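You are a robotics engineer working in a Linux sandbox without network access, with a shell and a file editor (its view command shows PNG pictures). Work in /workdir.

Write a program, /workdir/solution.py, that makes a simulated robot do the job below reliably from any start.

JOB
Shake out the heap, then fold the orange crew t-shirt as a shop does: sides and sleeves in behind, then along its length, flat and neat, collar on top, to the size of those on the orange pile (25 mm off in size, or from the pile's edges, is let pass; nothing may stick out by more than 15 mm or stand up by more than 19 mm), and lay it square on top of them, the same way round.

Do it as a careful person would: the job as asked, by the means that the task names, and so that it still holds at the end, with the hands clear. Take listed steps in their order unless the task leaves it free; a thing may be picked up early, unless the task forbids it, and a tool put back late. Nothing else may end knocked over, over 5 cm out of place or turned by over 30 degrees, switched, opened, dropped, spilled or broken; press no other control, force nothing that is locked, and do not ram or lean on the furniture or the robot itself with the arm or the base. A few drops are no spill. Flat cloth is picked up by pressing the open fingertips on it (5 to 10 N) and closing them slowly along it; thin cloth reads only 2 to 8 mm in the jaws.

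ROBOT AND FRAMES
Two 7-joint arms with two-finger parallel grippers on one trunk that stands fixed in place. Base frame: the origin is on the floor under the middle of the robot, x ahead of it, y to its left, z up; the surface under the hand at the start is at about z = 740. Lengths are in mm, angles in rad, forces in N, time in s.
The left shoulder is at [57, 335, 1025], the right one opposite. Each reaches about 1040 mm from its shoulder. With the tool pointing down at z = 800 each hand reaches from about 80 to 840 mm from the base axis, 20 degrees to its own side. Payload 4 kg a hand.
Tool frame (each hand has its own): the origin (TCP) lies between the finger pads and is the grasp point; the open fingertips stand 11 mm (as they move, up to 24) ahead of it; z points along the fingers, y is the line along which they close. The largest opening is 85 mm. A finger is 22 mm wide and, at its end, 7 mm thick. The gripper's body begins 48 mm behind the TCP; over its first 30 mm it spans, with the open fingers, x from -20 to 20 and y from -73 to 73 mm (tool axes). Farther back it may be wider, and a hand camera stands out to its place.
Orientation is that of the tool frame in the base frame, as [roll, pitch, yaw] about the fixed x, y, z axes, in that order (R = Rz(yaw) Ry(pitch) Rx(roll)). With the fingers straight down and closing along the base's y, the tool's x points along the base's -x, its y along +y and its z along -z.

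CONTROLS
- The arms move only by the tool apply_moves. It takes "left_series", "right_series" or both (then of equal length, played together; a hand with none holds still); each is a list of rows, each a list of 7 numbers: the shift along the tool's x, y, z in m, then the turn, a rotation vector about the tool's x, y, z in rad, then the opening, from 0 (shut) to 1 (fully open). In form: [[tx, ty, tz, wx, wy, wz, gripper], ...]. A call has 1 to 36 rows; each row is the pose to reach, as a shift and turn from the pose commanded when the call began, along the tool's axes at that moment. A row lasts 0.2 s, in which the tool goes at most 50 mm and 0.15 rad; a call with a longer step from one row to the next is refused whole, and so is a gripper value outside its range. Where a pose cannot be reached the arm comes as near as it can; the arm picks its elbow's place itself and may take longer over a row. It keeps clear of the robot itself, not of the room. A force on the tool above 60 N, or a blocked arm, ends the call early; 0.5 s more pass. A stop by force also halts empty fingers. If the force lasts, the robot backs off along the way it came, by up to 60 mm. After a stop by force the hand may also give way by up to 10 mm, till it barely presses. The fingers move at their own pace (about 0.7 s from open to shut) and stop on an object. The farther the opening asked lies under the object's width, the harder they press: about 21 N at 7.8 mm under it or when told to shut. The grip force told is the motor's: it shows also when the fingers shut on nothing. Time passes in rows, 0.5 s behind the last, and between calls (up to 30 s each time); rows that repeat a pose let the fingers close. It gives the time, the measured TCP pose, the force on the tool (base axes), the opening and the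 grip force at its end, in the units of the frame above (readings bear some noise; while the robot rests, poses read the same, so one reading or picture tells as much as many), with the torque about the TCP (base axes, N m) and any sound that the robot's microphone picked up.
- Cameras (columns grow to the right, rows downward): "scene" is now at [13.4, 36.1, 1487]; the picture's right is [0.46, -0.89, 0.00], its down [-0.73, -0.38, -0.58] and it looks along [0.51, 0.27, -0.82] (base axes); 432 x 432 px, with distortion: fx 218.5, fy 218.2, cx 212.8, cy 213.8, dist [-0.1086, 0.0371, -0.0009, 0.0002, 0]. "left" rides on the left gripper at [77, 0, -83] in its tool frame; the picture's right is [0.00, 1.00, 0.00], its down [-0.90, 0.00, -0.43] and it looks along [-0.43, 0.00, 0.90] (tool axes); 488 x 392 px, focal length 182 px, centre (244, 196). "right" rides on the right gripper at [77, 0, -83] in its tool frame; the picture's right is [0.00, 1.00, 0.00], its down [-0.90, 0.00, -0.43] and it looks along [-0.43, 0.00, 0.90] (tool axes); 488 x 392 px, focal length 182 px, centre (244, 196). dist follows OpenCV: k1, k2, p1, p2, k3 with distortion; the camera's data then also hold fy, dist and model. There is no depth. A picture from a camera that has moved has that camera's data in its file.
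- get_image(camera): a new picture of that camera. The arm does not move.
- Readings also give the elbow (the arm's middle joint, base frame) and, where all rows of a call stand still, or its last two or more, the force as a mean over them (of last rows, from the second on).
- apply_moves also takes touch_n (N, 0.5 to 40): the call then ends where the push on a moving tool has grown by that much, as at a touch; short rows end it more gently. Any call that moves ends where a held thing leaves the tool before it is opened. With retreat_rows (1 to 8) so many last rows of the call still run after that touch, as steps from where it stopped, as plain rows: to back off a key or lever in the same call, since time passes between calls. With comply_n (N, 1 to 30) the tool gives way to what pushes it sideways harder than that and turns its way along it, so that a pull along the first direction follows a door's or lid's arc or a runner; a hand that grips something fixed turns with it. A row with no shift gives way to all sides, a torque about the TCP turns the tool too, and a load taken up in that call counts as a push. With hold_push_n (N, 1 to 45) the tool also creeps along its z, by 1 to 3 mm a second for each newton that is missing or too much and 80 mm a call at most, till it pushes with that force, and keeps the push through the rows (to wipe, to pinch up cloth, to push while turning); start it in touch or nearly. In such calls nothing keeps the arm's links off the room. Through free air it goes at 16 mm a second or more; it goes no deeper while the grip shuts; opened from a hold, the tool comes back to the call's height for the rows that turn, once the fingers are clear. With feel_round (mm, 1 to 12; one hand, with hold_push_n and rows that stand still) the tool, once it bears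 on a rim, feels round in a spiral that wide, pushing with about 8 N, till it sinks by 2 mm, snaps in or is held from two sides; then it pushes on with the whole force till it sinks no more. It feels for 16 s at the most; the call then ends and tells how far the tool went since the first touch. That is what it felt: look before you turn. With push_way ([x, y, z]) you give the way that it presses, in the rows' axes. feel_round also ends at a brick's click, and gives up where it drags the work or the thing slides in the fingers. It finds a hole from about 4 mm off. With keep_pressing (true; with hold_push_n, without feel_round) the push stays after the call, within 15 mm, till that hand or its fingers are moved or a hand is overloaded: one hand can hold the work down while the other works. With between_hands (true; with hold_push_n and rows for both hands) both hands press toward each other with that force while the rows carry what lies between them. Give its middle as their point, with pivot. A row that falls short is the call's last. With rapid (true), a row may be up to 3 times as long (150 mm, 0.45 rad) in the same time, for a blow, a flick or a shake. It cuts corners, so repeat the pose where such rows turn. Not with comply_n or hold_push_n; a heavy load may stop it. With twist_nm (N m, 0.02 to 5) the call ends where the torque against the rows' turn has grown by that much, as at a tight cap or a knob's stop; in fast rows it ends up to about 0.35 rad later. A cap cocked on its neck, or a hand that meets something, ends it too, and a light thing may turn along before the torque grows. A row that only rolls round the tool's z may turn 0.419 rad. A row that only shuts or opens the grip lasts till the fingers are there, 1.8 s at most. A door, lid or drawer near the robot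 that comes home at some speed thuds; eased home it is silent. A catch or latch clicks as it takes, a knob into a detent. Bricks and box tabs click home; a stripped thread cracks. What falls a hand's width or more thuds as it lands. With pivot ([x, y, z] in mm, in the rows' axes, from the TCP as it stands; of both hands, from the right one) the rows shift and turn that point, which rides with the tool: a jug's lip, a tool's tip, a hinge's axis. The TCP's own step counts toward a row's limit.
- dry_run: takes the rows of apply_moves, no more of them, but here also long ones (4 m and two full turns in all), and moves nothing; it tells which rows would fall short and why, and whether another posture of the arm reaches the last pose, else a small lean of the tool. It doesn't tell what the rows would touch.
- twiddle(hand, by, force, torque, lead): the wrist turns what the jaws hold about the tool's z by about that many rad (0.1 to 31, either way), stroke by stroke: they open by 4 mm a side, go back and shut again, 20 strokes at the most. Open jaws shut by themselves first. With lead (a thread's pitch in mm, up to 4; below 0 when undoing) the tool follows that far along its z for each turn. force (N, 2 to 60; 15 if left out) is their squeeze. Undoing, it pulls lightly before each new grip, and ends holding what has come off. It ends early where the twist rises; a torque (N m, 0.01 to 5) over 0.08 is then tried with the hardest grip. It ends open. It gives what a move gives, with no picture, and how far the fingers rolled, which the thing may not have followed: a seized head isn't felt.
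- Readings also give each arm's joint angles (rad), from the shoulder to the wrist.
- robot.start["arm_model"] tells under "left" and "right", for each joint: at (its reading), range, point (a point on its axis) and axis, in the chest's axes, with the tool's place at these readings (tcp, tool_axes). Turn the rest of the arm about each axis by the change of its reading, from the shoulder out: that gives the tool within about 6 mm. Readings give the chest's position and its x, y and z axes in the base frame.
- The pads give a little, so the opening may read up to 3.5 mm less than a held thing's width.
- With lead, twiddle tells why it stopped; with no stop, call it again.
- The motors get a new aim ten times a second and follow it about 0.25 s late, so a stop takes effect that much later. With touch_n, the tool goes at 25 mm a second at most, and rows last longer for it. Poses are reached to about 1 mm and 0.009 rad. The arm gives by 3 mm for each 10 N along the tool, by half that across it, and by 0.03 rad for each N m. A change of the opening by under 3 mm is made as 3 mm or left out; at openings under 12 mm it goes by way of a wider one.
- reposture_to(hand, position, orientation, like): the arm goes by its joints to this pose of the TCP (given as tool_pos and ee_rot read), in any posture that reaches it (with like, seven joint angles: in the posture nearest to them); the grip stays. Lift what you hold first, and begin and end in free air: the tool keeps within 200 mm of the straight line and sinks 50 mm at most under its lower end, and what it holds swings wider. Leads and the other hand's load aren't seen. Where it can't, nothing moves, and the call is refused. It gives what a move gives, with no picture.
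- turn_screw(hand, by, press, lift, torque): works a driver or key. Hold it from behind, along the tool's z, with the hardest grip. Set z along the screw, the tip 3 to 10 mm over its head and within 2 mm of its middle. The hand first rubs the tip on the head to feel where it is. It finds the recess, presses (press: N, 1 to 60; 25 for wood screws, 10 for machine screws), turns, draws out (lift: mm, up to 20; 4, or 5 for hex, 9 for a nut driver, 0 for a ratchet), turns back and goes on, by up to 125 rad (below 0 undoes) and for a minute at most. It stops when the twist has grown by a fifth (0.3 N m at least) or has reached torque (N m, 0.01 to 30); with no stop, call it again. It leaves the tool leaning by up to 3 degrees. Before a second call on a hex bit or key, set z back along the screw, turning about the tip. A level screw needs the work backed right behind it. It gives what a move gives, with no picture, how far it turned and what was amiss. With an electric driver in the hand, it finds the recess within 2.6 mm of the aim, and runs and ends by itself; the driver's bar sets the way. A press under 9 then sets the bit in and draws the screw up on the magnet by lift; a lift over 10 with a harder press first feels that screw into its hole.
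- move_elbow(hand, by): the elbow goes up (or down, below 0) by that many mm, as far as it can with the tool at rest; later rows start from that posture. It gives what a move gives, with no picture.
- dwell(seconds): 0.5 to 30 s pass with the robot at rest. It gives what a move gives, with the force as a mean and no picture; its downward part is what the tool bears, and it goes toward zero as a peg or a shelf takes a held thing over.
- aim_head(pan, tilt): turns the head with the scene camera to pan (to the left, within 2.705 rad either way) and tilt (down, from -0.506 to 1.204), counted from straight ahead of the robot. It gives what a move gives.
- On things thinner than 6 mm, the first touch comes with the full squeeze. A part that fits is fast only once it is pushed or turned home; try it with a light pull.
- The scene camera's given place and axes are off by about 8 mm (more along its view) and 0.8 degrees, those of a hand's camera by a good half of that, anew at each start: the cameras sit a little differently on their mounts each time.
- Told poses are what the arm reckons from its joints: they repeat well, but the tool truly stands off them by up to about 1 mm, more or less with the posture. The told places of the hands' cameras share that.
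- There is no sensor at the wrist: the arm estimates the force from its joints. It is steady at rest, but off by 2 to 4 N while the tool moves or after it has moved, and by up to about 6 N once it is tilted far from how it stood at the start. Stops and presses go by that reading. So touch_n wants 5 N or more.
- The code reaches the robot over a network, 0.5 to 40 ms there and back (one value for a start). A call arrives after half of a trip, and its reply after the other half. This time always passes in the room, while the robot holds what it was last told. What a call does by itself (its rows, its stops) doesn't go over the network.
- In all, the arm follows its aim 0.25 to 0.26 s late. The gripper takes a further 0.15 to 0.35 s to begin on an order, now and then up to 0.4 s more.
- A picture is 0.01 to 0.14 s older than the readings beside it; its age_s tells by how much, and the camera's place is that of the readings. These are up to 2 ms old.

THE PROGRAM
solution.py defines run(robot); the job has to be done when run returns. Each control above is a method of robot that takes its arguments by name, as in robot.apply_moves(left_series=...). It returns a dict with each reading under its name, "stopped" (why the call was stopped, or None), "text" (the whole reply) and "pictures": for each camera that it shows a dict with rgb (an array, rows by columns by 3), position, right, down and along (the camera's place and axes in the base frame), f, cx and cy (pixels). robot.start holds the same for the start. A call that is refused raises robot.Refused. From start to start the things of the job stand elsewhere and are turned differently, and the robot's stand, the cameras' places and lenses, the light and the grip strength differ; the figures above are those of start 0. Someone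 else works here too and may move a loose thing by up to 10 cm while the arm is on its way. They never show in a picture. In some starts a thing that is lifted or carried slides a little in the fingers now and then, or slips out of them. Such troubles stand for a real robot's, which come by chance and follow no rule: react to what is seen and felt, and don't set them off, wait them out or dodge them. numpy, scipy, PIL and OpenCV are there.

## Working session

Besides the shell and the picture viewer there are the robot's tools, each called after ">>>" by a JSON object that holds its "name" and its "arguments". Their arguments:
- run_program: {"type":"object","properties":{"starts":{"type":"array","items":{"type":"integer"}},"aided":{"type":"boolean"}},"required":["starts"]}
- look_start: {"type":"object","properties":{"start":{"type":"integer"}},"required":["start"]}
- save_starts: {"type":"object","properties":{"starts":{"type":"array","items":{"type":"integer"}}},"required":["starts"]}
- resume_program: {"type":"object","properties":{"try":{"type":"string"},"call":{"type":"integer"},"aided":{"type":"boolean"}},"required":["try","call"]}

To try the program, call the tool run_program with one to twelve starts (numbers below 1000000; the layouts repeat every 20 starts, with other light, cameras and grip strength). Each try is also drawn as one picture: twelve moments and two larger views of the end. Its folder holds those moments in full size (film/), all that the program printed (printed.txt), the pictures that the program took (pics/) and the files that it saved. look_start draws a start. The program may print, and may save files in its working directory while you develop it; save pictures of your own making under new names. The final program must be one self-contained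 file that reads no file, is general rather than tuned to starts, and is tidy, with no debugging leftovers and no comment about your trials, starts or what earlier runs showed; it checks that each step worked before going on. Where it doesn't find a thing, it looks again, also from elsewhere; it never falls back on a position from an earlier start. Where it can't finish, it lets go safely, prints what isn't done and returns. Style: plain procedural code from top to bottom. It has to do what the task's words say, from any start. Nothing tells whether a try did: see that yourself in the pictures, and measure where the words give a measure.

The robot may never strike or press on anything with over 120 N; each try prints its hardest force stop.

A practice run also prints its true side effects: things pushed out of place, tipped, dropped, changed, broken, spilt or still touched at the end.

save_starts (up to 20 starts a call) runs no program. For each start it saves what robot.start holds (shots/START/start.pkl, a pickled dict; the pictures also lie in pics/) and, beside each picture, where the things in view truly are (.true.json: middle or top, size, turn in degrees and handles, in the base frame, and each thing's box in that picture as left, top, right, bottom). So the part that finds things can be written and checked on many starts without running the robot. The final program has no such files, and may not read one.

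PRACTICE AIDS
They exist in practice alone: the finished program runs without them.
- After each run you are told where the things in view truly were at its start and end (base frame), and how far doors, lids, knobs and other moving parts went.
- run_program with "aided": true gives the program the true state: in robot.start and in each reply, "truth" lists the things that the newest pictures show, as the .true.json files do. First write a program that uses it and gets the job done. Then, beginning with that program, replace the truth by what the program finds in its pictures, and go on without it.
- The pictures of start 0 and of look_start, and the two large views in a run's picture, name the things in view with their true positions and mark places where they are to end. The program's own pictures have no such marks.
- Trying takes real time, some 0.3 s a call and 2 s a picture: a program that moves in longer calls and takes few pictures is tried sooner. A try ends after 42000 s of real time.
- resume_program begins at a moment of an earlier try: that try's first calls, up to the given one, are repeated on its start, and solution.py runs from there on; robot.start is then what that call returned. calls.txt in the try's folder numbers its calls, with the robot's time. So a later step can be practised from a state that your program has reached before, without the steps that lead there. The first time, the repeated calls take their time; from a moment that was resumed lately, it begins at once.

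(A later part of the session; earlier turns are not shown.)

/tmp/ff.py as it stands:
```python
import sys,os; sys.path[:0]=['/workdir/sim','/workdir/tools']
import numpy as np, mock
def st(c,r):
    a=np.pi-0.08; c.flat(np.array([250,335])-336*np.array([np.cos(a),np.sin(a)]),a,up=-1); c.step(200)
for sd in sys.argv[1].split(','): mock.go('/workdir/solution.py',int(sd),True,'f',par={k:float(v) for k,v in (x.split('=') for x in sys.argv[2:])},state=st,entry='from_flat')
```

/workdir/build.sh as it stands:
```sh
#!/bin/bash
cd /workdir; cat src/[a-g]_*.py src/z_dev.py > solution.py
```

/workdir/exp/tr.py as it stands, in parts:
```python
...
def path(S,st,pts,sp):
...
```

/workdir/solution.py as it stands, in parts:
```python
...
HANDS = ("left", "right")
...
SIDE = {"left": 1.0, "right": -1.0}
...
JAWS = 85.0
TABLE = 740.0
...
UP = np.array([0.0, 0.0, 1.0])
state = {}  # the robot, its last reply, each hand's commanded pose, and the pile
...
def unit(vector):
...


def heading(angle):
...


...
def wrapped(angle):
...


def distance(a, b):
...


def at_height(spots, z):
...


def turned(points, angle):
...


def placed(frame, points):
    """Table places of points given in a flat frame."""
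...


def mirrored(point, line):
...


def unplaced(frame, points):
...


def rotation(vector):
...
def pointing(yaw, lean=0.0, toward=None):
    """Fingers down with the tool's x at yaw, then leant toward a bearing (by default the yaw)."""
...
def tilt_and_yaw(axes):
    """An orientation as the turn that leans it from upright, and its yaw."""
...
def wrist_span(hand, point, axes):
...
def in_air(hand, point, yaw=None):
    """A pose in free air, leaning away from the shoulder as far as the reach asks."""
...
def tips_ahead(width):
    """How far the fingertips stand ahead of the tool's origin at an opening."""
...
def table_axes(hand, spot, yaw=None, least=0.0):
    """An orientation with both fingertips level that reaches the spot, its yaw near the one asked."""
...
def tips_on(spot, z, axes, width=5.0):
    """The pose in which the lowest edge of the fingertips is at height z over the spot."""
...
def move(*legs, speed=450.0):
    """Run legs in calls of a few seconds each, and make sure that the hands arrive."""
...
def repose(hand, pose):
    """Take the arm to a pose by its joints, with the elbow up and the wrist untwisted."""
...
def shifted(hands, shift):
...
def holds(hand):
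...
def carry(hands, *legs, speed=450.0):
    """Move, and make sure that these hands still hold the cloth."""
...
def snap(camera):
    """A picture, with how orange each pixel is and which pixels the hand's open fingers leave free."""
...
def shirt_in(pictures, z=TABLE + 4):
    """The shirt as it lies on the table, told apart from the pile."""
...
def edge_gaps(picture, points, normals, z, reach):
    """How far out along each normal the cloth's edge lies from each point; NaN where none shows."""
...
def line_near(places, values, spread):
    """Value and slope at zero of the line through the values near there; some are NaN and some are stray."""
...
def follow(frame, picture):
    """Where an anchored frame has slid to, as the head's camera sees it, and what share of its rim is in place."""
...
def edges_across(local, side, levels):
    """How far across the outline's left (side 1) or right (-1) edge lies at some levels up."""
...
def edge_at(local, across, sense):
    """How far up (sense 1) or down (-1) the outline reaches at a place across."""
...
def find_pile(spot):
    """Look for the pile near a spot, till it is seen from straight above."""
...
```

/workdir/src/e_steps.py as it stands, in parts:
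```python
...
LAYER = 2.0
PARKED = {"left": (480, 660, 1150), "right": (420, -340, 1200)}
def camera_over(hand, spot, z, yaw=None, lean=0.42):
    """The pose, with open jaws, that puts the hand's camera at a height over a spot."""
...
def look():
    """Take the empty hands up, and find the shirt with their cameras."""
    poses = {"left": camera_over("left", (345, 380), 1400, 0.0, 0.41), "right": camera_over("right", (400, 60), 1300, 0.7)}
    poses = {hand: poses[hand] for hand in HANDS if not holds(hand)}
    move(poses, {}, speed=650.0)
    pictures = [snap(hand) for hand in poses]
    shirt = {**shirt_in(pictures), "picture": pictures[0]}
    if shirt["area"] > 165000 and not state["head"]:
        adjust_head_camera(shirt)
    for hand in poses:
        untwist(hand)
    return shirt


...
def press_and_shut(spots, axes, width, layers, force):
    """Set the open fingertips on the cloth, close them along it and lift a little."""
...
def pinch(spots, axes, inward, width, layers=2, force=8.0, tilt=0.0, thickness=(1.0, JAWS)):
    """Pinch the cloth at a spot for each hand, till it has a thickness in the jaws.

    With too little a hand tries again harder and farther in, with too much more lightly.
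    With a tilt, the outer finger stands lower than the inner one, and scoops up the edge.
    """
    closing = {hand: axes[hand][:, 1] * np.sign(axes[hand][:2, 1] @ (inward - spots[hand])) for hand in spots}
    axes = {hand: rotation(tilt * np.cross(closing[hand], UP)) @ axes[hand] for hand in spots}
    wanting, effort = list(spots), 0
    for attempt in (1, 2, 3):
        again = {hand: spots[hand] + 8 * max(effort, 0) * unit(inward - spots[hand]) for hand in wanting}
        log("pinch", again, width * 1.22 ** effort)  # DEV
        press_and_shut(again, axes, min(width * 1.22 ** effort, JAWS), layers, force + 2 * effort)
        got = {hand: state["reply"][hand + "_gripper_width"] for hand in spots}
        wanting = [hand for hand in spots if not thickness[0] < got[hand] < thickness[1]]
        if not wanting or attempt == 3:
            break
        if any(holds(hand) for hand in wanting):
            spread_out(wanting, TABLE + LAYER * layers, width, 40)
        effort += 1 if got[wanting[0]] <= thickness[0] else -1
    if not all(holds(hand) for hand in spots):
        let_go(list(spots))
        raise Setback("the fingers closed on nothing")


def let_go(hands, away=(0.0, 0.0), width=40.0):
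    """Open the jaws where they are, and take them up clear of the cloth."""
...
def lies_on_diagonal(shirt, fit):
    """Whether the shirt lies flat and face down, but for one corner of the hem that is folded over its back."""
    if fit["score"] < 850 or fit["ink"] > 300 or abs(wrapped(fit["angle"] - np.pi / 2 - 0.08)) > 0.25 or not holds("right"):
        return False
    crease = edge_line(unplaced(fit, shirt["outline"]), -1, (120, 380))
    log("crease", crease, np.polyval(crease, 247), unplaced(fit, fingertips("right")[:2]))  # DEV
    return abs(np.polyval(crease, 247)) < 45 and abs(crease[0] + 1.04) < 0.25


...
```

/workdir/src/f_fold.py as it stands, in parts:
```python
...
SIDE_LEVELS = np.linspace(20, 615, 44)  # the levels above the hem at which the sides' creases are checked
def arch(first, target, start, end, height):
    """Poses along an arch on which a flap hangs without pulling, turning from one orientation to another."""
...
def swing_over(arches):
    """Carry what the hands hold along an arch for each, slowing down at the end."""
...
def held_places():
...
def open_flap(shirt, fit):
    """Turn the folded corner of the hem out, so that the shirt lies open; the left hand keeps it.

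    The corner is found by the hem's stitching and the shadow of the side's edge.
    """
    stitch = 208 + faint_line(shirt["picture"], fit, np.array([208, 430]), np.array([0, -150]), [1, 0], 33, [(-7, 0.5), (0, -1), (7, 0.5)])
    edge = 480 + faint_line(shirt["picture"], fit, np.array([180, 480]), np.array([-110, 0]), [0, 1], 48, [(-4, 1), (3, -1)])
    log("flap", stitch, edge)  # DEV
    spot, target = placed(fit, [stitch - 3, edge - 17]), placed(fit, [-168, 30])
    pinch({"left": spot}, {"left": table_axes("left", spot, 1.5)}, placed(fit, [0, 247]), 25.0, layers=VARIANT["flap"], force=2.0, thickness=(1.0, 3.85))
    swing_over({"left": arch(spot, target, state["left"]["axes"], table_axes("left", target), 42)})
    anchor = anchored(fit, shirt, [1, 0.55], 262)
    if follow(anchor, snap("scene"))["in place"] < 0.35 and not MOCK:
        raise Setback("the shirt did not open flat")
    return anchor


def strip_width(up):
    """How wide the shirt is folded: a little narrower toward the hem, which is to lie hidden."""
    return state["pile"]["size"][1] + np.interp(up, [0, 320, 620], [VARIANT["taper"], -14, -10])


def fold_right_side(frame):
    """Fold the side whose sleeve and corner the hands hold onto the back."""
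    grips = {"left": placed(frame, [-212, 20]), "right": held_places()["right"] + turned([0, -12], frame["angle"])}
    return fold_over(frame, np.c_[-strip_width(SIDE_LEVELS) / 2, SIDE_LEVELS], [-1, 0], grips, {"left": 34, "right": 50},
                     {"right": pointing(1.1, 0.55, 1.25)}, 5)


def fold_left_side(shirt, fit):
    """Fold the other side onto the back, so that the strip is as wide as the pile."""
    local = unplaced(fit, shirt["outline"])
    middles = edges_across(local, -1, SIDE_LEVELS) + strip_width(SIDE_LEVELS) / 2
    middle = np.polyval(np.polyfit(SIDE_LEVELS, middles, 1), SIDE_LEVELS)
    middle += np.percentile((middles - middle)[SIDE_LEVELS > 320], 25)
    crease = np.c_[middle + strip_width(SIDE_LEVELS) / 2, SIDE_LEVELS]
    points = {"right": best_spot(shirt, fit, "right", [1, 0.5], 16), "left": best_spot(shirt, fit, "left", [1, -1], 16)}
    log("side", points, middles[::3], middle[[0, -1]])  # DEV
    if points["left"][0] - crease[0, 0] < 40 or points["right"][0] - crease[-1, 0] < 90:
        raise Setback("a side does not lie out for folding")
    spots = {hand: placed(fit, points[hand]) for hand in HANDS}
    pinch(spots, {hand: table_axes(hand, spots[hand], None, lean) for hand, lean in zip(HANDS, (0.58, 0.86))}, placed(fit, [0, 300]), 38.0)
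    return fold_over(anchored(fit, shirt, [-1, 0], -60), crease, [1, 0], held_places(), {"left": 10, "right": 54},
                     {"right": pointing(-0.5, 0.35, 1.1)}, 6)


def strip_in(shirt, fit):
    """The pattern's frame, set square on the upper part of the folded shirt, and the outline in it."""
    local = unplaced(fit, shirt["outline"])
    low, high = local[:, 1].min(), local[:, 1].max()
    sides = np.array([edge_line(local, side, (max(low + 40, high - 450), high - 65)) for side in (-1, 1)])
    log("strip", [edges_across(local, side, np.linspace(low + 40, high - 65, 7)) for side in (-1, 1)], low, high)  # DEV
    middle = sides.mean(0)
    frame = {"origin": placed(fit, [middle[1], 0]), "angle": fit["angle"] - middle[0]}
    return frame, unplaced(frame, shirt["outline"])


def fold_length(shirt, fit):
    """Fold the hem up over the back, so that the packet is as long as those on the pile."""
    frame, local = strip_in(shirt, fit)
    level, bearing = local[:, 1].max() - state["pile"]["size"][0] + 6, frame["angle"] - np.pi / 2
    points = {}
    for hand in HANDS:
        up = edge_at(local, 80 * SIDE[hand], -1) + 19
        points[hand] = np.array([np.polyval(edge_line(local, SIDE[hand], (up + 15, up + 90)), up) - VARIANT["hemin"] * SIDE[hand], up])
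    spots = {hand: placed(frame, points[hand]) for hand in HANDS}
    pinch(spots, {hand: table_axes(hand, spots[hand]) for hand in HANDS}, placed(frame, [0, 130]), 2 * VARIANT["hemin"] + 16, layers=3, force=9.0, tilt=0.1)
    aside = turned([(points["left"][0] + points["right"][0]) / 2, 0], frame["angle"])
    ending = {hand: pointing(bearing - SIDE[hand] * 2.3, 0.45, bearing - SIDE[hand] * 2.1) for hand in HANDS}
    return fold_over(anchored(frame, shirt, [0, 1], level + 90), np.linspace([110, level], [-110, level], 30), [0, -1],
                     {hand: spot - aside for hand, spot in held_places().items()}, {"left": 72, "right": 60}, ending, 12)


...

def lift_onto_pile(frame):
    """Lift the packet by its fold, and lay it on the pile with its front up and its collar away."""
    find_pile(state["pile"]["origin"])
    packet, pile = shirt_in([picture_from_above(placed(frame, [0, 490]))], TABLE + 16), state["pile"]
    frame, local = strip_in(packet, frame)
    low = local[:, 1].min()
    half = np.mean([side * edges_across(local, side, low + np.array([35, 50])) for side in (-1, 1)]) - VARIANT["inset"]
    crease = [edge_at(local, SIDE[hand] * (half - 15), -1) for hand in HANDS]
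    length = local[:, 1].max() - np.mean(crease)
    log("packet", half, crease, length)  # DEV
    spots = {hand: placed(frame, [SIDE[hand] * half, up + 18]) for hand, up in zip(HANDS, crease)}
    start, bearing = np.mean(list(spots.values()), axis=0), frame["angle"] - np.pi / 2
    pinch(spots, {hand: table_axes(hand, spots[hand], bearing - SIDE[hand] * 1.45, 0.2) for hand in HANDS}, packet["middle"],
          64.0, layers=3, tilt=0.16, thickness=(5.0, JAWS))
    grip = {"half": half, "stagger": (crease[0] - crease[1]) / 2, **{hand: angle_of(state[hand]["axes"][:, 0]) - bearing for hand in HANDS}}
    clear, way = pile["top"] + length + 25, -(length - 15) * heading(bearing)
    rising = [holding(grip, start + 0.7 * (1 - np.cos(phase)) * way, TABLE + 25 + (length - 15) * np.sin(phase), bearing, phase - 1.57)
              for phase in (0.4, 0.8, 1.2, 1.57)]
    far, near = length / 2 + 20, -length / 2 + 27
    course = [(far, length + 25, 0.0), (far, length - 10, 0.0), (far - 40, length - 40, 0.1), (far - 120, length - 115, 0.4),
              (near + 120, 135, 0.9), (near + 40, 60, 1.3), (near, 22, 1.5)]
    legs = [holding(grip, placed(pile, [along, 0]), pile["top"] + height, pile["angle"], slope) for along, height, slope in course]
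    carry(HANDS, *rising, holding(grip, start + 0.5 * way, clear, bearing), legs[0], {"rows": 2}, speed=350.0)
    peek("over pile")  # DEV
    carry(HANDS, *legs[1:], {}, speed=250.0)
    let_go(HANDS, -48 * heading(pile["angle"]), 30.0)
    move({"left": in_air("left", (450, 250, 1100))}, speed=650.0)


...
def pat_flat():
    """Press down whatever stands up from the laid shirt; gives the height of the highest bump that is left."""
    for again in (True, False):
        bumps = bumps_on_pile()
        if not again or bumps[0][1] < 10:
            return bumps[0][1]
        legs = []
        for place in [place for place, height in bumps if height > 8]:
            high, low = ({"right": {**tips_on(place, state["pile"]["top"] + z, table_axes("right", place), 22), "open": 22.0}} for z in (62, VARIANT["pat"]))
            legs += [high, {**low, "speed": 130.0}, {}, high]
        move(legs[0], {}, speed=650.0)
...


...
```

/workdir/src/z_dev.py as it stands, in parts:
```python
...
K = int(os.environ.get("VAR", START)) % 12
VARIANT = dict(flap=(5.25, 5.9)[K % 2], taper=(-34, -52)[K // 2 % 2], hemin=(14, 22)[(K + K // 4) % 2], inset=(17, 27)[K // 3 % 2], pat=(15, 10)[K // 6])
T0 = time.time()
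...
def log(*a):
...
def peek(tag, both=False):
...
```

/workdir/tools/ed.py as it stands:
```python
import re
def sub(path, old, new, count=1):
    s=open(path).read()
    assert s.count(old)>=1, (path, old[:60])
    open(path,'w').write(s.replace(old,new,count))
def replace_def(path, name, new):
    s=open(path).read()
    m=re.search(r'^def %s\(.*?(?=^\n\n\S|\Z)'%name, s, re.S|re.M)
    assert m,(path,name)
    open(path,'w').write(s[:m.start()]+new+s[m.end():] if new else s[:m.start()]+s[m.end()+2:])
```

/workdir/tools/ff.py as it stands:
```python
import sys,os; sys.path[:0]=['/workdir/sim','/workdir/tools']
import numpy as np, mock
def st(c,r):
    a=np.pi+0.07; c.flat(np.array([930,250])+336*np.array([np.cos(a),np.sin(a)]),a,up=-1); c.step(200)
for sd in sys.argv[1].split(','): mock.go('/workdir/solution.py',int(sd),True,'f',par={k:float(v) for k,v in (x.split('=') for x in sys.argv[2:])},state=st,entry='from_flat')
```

```bash
cd /workdir; grep -v " pic " runs/014_start170/log.txt | tail -8 | cut -c1-330; echo; grep -v " pic " runs/014_start162/log.txt | awk '$1>105' | cut -c1-300
```

```text
156.5 short {left=[0.45,0.02] right=[-1.67,0.01]} [2.49,1.22,-0.43,-2.68,-3.34,-0.74,-0.49,-2.25,0.51,nan]
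157.2   . fold_over<fold_length 1 | l [290,367,796] F[0, 1, 3] w2.4 lag2 q[-1.0, 0.7, -0.7, 2.2, 0.2, 0.7, 2.4] | r [339,142,795] F[0, 2, 1] w2.1 lag1 q[0.2, 1.2, -1.2, 1.6, 0.9, 0.8, 0.9]  t8501
159.1   . let_go<fold_over 4 | l [251,364,895] F[2, 3, 2] w23.4 lag2 q[-1.2, 0.4, -0.9, 2.2, 0.0, 1.0, 2.6] | r [300,138,896] F[-1, 2, 2] w24.1 lag1 q[0.2, 1.0, -1.3, 1.6, 0.8, 0.9, 0.8]  t8579
162.6   . picture_from_above<find_pile 11 | l [480,661,1150] F[-1, 0, 0] w85.0 lag1 q[-0.2, 0.4, 0.9, 1.1, -0.4, 1.5, 0.3] | r [452,-180,1137] F[0, 0, 1] w84.7 lag1 q[-0.3, 0.3, -1.0, 1.4, 0.3, 1.5, -0.6]  t8587
162.6 pile {origin=[547,-178] angle=-0.24 size=[355,275] top=779}
165.7   . picture_from_above<lift_onto_pile 5 | l [480,661,1150] F[0, 0, 1] w85.0 lag1 q[-0.2, 0.4, 0.9, 1.1, -0.4, 1.5, 0.3] | r [348,223,1136] F[0, -1, 0] w84.7 lag43 q[1.1, 0.9, -0.7, 0.1, 0.8, 2.1, -1.1]  t8595
166.4   . picture_from_above<lift_onto_pile 2 | l [480,661,1150] F[0, 0, 1] w85.0 lag1 q[-0.2, 0.4, 0.9, 1.1, -0.4, 1.5, 0.3] | r [348,224,1136] F[0, -1, 1] w85.0 lag42 q[1.1, 1.0, -0.7, 0.1, 0.8, 2.1, -1.1]  t8597
166.4 SETBACK a hand could not get to its place

105.2   . swing_over<fold_over 11 | l [291,255,802] F[2, -2, 1] w4.0 lag2 q[-0.8, 0.8, -0.9, 2.4, 0.4, 0.4, 1.8] | r [357,68,802] F[-2, 0, 0] w6.1 lag3 q[0.1, 1.1, -1.1, 1.7, 0.7, 0.9, 1.2]  t6097
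105.2 follow [-5.63,-2.24,-0.08] 33 42 95
105.2 short {left=[2.78,0.05] right=[-3.70,0.03]} [4.49,4.03,2.67,0.85,-1.26,-3.72,-4.22,-6.31,-4.55,0.68]
105.9   . fold_over<fold_length 1 | l [291,256,796] F[2, -2, 2] w4.0 lag2 q[-0.8, 0.8, -0.9, 2.4, 0.4, 0.4, 1.8] | r [357,68,796] F[-2, -2, 2] w6.1 lag3 q[0.1, 1.1, -1.1, 1.7, 0.7, 0.8, 1.2]  t6194
108.8   . let_go<fold_over 4 | l [254,248,896] F[0, -1, 0] w24.1 lag3 q[-1.2, 0.6, -1.4, 2.4, 0.1, 0.7, 1.8] | r [322,61,895] F[-1, -2, 2] w24.1 lag2 q[0.0, 1.0, -1.3, 1.7, 0.6, 1.0, 1.2]  t6472
112.3   . picture_from_above<find_pile 11 | l [481,662,1151] F[0, -1, 0] w85.3 lag2 q[-0.6, 0.4, 0.1, 1.1, -0.1, 1.4, 0.0] | r [554,-301,1137] F[1, 0, 0] w85.3 lag1 q[-0.4, 0.4, -0.8, 1.2, 0.3, 1.5, -0.3]  t6481
112.3 pile {origin=[649,-301] angle=0.27 size=[349,270] top=779}
115.4   . picture_from_above<lift_onto_pile 6 | l [480,662,1151] F[1, 0, 0] w85.3 lag2 q[-0.6, 0.4, 0.1, 1.1, -0.1, 1.4, 0.0] | r [337,183,1136] F[-1, 0, 1] w85.3 lag2 q[0.9, 0.7, -0.7, 0.6, 0.6, 1.9, -1.3]  t6491
115.4 strip [[-145,-151,-157,-160,-155,-147,-133],[125,129,131,134,136,135,129]] 329 662
115.4 packet 118 [333,328] 332
115.4 pinch {left=[549,316] right=[595,85]} 64
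118.8   . press_and_shut<pinch 10 | l [551,322,765] F[1, 0, 6] w64.8 lag2 q[-0.3, 0.9, -0.4, 1.6, 0.1, 0.8, 1.3] | r [598,79,765] F[-3, 0, 6] w64.8 lag4 q[0.3, 1.5, -1.5, 0.7, 1.2, 1.5, 0.7]  t6552
121.1   . press_and_shut<pinch 2 | l [552,323,770] F[-1, -1, 8] w9.4 lag4 q[-0.4, 0.9, -0.4, 1.6, 0.1, 0.8, 1.3] | r [599,78,769] F[-1, 2, 6] w7.6 lag4 q[0.3, 1.5, -1.5, 0.7, 1.2, 1.5, 0.7]  t6907
122.5   . press_and_shut<pinch 4 | l [551,323,792] F[0, -1, 0] w7.6 lag2 q[-0.4, 0.8, -0.4, 1.6, 0.1, 0.9, 1.3] | r [599,77,791] F[-2, -1, 2] w6.8 lag3 q[0.3, 1.5, -1.5, 0.7, 1.2, 1.6, 0.7]  t7098
126.3   . lift_onto_pile<fold_and_lay 11 | l [436,248,1155] F[0, 0, 1] w7.6 lag2 q[-0.4, 0.1, -0.5, 1.5, -0.2, 1.4, 1.2] | r [478,2.50,1160] F[0, -2, 2] w6.8 lag1 q[-0.1, 0.8, -1.8, 1.2, 1.1, 1.7, 0.2]  t7454
129.7   . lift_onto_pile<fold_and_lay 10 | l [776,-124,1139] F[0, -3, -1] w7.2 lag1 q[0.5, 0.7, -0.2, 1.3, -0.0, -0.2, 0.6] | r [841,-367,1155] F[0, -2, -1] w6.8 lag2 q[-0.6, 1.1, -1.8, 1.1, 1.7, 1.2, 1.0]  t7823
129.7 over pile
133.1   . lift_onto_pile<fold_and_lay 14 | l [481,-212,823] F[1, -1, 2] w7.6 lag3 q[0.9, 0.9, -0.0, 1.4, -0.1, 0.5, 0.3] | r [545,-457,827] F[1, 1, 2] w6.8 lag3 q[-0.9, 1.4, -1.7, 1.5, 1.3, 1.6, 1.1]  t8106
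134.9   . let_go<lift_onto_pile 4 | l [433,-224,922] F[0, 0, 1] w30.2 lag4 q[1.0, 0.7, 0.0, 1.4, -0.1, 0.7, 0.2] | r [499,-471,928] F[-1, 0, 0] w29.5 lag4 q[-1.0, 1.3, -1.8, 1.5, 1.1, 1.7, 1.1]  t8228
136.5   . lift_onto_pile<fold_and_lay 4 | l [450,253,1101] F[0, -1, 2] w30.2 lag3 q[0.5, 0.2, 0.4, 1.5, -0.1, 1.5, 0.1]  t8232
139.5   . picture_from_above<bumps_on_pile 7 | l [481,661,1150] F[0, 0, 1] w85.3 lag1 q[-0.2, 0.4, 0.8, 1.1, -0.3, 1.5, 0.3] | r [555,-242,1138] F[-2, 2, 0] w85.3 lag2 q[-0.1, 0.4, -0.5, 1.1, 0.2, 1.5, -0.3]  t8239
140.8   . picture_from_above<bumps_on_pile 2 | l [480,661,1151] F[1, 0, 0] w85.3 lag1 q[-0.2, 0.4, 0.8, 1.1, -0.3, 1.5, 0.3] | r [555,-362,1139] F[-1, 0, 1] w85.3 lag3 q[-0.3, 0.4, -0.4, 1.2, 0.2, 1.5, -0.1]  t8243
140.8 heights [786,802,809,812]
140.8 bumps [[-57,-102,10],[-165,103,9],[72,-80,9],[-17,-87,8]]
142.4   . pat_flat<fold_and_lay 4 | r [621,-416,866] F[-1, 2, 1] w21.6 lag3 q[-0.3, 0.8, -0.3, 1.3, 0.3, 1.1, -0.2]  t8248
145.6   . pat_flat<fold_and_lay 13 | r [601,-304,866] F[-2, -1, 0] w21.6 lag2 q[-0.2, 0.8, -0.4, 1.4, 0.3, 1.0, -0.2]  t8373
149.2   . pat_flat<fold_and_lay 12 | r [656,-391,867] F[-1, -1, 1] w21.6 lag3 q[-0.3, 0.9, -0.4, 1.1, 0.3, 1.2, -0.2]  t8495
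150.7   . picture_from_above<bumps_on_pile 4 | l [480,661,1151] F[1, -1, 1] w85.3 lag1 q[-0.2, 0.4, 0.8, 1.1, -0.3, 1.5, 0.3] | r [555,-242,1138] F[1, 0, 2] w85.3 lag2 q[-0.1, 0.4, -0.5, 1.1, 0.2, 1.5, -0.3]  t8505
151.7   . picture_from_above<bumps_on_pile 2 | l [480,661,1151] F[1, 0, 1] w85.3 lag1 q[-0.2, 0.4, 0.8, 1.1, -0.3, 1.5, 0.3] | r [555,-362,1138] F[0, 1, 2] w85.3 lag2 q[-0.4, 0.4, -0.5, 1.2, 0.2, 1.5, -0.1]  t8508
151.7 heights [784,799,805,807]
151.7 bumps [[-49,70,7.87],[93,108,7.53],[36,-10,5.87],[54,82,5.87]]
152.8   . picture_from_above<overhang 2 | l [480,661,1151] F[0, 0, 1] w85.3 lag1 q[-0.2, 0.4, 0.8, 1.1, -0.3, 1.5, 0.3] | r [555,-302,1138] F[-2, 0, 3] w85.3 lag2 q[-0.2, 0.4, -0.5, 1.2, 0.2, 1.5, -0.2]  t8512
152.8 END 7.87 [9,35,10,33]
156.5   . finale<fold_and_lay 8 | l [589,102,886] F[0, -2, 1] w85.3 lag3 q[0.0, 0.7, -0.0, 1.7, -1.1, 0.8, 2.1]  t8520
```

```bash
cd /workdir; python3 - <<'EOF'
import sys
sys.path[:0]=['tools']
from ed import *

# --- pictures: moves to look from do not have to arrive exactly
replace_def('src/e_steps.py','picture_from_above','''def go_and_look(poses):
    """Take empty hands to poses from which to look; where an arm is in its own way, it goes by its joints."""
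    try:
        move(poses, {}, speed=650.0)
    except Setback:
        for hand in poses:
            repose(hand, poses[hand])


def picture_from_above(spot):
    """The right hand's picture of what lies at a spot; always taken alike, so that the camera's errors cancel."""
    go_and_look({"left": {**in_air("left", PARKED["left"]), "open": JAWS},
                 "right": camera_over("right", np.minimum(spot - [30, 0], [760, 150]), 1230, 0.0, 0.15)})
    return snap("right")
''')
sub('src/e_steps.py','''    move(poses, {}, speed=650.0)
    pictures = [snap(hand) for hand in poses]''','''    go_and_look(poses)
    pictures = [snap(hand) for hand in poses]''')
# --- a lighter second pinch keeps its width
sub('src/e_steps.py','''        log("pinch", again, width * 1.22 ** effort)  # DEV
        press_and_shut(again, axes, min(width * 1.22 ** effort, JAWS), layers, force + 2 * effort)''',
'''        log("pinch", again, width, effort)  # DEV
        press_and_shut(again, axes, min(width * 1.22 ** max(effort, 0), JAWS), layers, force + 2 * effort)''')
sub('src/e_steps.py','abs(crease[0] + 1.04) < 0.25','abs(crease[0] + 1.0) < 0.27')

f='src/f_fold.py'
replace_def(f,'arch','''def arch(first, target, start, end, height, rise=400.0):
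    """Poses along an arch on which a flap hangs without pulling, turning from one orientation to another."""
    (tilt, yaw), (last_tilt, last_yaw) = tilt_and_yaw(start), tilt_and_yaw(end)
    return [tips_on(first + share * (target - first), TABLE + height + min(0.42 * distance(target, first) * np.sin(np.pi * share), rise),
                    rotation(tilt + share * (last_tilt - tilt)) @ pointing(yaw + share * wrapped(last_yaw - yaw)))
            for share in np.linspace(0.125, 1, 8)]
''')
replace_def(f,'fold_over','''def waist_of(gaps):
    """How far the middle of a crease lies inside the line between its ends, as it does when it is drawn taut."""
    parts = [part[np.isfinite(part)] for part in np.array_split(gaps, 5)[::2]]
    if min(len(part) for part in parts) < 3:
        return 0.0
    first, middle, last = (np.median(part) for part in parts)
    return (first + last) / 2 - middle


def fold_over(anchor, crease, outward, grips, slack, ending, layers, rise=400.0):
    """Carry what the hands hold over a crease's places in an anchored frame, till the cloth folds there, and let go.

    grips are the places where the held cloth would lie flat, slack is what the bend takes up on the way
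    of each hand, and ending gives the last orientation of a hand that has to turn with the cloth.
    """
    start, out = {hand: state[hand]["axes"] for hand in HANDS}, turned(outward, anchor["angle"])
    ends = placed(follow(anchor, snap("scene")), crease[[0, len(crease) // 2, -1]])
    along = unit(ends[0] - ends[-1])
    targets = {hand: mirrored(grips[hand], line) + slack[hand] * out for hand, line in zip(HANDS, (ends[:2], ends[1:]))}
    way_back, first = {hand: [] for hand in HANDS}, 0
    for _ in range(4):
        arches = {hand: arch(grips[hand], targets[hand], start[hand], ending.get(hand, table_axes(hand, targets[hand], None, 0.55)),
                             LAYER * layers + 12, rise) for hand in HANDS}
        swing_over({hand: way_back[hand] + arches[hand][first:] for hand in HANDS})
        picture = snap("scene")
        frame = follow(anchor, picture)
        places = placed(frame, crease)
        gaps = edge_gaps(picture, places, np.tile(out, (len(places), 1)), TABLE + 1.6 * layers, 70)
        short = {hand: line_near((places - targets[hand]) @ along, gaps, 140)[0] for hand in HANDS}
        waist = waist_of(gaps) if outward[0] else 0.0
        log("short", short, waist, gaps[::3])  # DEV
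        overdrawn = min(short.values()) < -11 or waist > 10
        if max(short.values()) < 8 and not overdrawn:
            break
        for hand in HANDS:
            targets[hand] = targets[hand] - np.clip(1.9 * short[hand], -80, 80) * out
        targets["right"] += min(2.5 * waist, 50) * (waist > 6) * along
        first = 3 if overdrawn else 6
        way_back = {hand: arches[hand][-2:first - 2:-1] for hand in HANDS}
    move(shifted(HANDS, -7 * UP), speed=150.0)
    let_go(HANDS, -38 * out, 24.0)
    return frame
''')
sub(f,'layers=VARIANT["flap"], force=2.0, thickness=(1.0, 3.85))','layers=5.1, force=2.0, thickness=(1.8, 4.0))')
sub(f,'[VARIANT["taper"], -14, -10]','[VARIANT["taper"], -16, -16]')
replace_def(f,'fold_right_side','''def fold_right_side(frame):
    """Fold the side whose sleeve and corner the hands hold onto the back.

    The farther out the right hand stands, the lower down on the sleeve's end it holds.
    """
    across, up = unplaced(frame, held_places()["right"])
    sleeve = [across, min(up - 12, max(565 + 2.6 * (across + 245), 475))]
    log("sleeve", across, up, sleeve)  # DEV
    return fold_over(frame, np.c_[-strip_width(SIDE_LEVELS) / 2, SIDE_LEVELS], [-1, 0], {"left": placed(frame, [-212, 20]), "right": placed(frame, sleeve)},
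                     {"left": 34, "right": 50}, {"right": pointing(-0.5, 0.55, 1.25)}, 5)
''')
sub(f,'''    middle = np.polyval(np.polyfit(SIDE_LEVELS, middles, 1), SIDE_LEVELS)
    middle += np.percentile((middles - middle)[SIDE_LEVELS > 320], 25)
''','''    middle = np.percentile(middles[SIDE_LEVELS > 320], 25)
''')
sub(f,'middles[::3], middle[[0, -1]])','middles[::3], middle)')
replace_def(f,'strip_in','''def strip_in(shirt, fit):
    """The pattern's frame, set on the middle of the upper part of the folded shirt, and the outline in it."""
    local = unplaced(fit, shirt["outline"])
    low, high = local[:, 1].min(), local[:, 1].max()
    sides = [edges_across(local, side, np.linspace(max(low + 30, high - 330), high - 65, 12)) for side in (-1, 1)]
    log("strip", [edges_across(local, side, np.linspace(low + 40, high - 65, 7)) for side in (-1, 1)], low, high)  # DEV
    frame = {"origin": placed(fit, [np.median(np.mean(sides, axis=0)), 0]), "angle": fit["angle"]}
    return frame, unplaced(frame, shirt["outline"])
''')
sub(f,'state["pile"]["size"][0] + 6,','state["pile"]["size"][0] + 16,')
sub(f,'- VARIANT["hemin"] * SIDE[hand], up])','- 30 * SIDE[hand], up])')
sub(f,'2 * VARIANT["hemin"] + 16, layers=3','76.0, layers=3')
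sub(f,'{"left": 72, "right": 60}, ending, 12)','{"left": 58, "right": 54}, ending, 12, VARIANT["rise"])')
replace_def(f,'holding','''def at_fold(hand, bearing, pitch=0.0):
    """A hand that leans in from the packet's side, closes across its fold, and is pitched toward a bearing."""
    return rotation(at_height(pitch * heading(bearing - np.pi / 2), 0)) @ pointing(bearing - SIDE[hand] * 1.52, VARIANT["lean"])


def holding(grip, middle, z, bearing, slope=0.0):
    """Both hands at the packet's fold, to either side of a point; the packet runs down from it, sloping toward a bearing."""
    toward_collar = at_height(np.sin(slope) * heading(bearing), -np.cos(slope))
    offset = at_height(grip["half"] * heading(bearing + np.pi / 2), 0) + grip["stagger"] * toward_collar
    for pitch in np.arange(max(0.47 * slope, 0), 1.55, 0.04):
        poses = {hand: {"at": at_height(middle, z) + SIDE[hand] * offset - tips_ahead(5) * at_fold(hand, bearing, pitch)[:, 2],
                        "axes": at_fold(hand, bearing, pitch)} for hand in HANDS}
        if all(wrist_span(hand, *poses[hand].values()) < 690 for hand in HANDS):
            break
    return poses
''')
replace_def(f,'lift_onto_pile','''def lift_onto_pile(frame):
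    """Lift the packet by its fold, and lay it on the pile with its front up and its collar away."""
    find_pile(state["pile"]["origin"])
    packet, pile = shirt_in([picture_from_above(placed(frame, [0, 490]))], TABLE + 16), state["pile"]
    frame, local = strip_in(packet, frame)
    sides = [edges_across(local, side, local[:, 1].min() + np.array([30, 40])).mean() for side in (-1, 1)]
    across = {hand: np.mean(sides) + SIDE[hand] * (pile["size"][1] / 2 - 6 - VARIANT["inset"]) for hand in HANDS}
    crease = {hand: edge_at(local, across[hand], -1) for hand in HANDS}
    length = local[:, 1].max() - (crease["left"] + crease["right"]) / 2
    log("packet", sides, crease, length)  # DEV
    spots = {hand: placed(frame, [across[hand], crease[hand] + 18]) for hand in HANDS}
    start, bearing = (spots["left"] + spots["right"]) / 2, frame["angle"] - np.pi / 2
    pinch(spots, {hand: at_fold(hand, bearing) for hand in HANDS}, packet["middle"], 64.0, layers=3, tilt=0.16, thickness=(5.0, JAWS))
    grip = {"half": (across["left"] - across["right"]) / 2, "stagger": (crease["left"] - crease["right"]) / 2}
    clear, way = pile["top"] + length + 25, -(length - 15) * heading(bearing)
    rising = [holding(grip, start + 0.7 * (1 - np.cos(phase)) * way, TABLE + 25 + (length - 15) * np.sin(phase), bearing, phase - 1.57)
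              for phase in (0.4, 0.8, 1.2, 1.57)]
    far, near = length / 2 + 18, -length / 2 + 23
    course = [(far, length + 25, 0.0), (far, length - 10, 0.0), (far - 40, length - 40, 0.1), (far - 120, length - 115, 0.4),
              (near + 120, 135, 0.9), (near + 40, 60, 1.3), (near, 22, 1.5)]
    legs = [holding(grip, placed(pile, [along, 0]), pile["top"] + height, pile["angle"], slope) for along, height, slope in course]
    carry(HANDS, *rising, holding(grip, start + 0.5 * way, clear, bearing), legs[0], {"rows": 2}, speed=350.0)
    peek("over pile")  # DEV
    carry(HANDS, *legs[1:], {}, speed=250.0)
    let_go(HANDS, -48 * heading(pile["angle"]), 30.0)
    move({"left": in_air("left", (450, 250, 1100))}, speed=650.0)
''')
sub(f,'(62, VARIANT["pat"])','(62, 12)')
sub('src/z_dev.py','''VARIANT = dict(flap=(5.25, 5.9)[K % 2], taper=(-34, -52)[K // 2 % 2], hemin=(14, 22)[(K + K // 4) % 2], inset=(17, 27)[K // 3 % 2], pat=(15, 10)[K // 6])''',
'''VARIANT = dict(inset=(42, 56, 70)[K % 3], lean=(0.35, 0.5, 0.65)[K % 3], rise=(400, 28)[K // 3 % 2], taper=(-30, -55)[K // 6])''')
EOF
./build.sh; python3 -c "import ast;ast.parse(open('solution.py').read())"; grep -n "VARIANT" src/[a-g]*.py | cut -c1-140
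(VAR=2 python3 tools/ff.py 2 > /tmp/ff2.txt 2>&1 &) ; VAR=4 python3 tools/ff.py 3 > /tmp/ff3.txt 2>&1; sleep 20; tail -5 /tmp/ff2.txt /tmp/ff3.txt
```

```text
src/f_fold.py:89:    return state["pile"]["size"][1] + np.interp(up, [0, 320, 620], [VARIANT["taper"], -16, -16])
src/f_fold.py:143:                     {hand: spot - aside for hand, spot in held_places().items()}, {"left": 58, "right": 54}, ending, 12, 
src/f_fold.py:148:    return rotation(at_height(pitch * heading(bearing - np.pi / 2), 0)) @ pointing(bearing - SIDE[hand] * 1.52, VARIANT["l
src/f_fold.py:169:    across = {hand: np.mean(sides) + SIDE[hand] * (pile["size"][1] / 2 - 6 - VARIANT["inset"]) for hand in HANDS}tail: option used in invalid context -- 5
```

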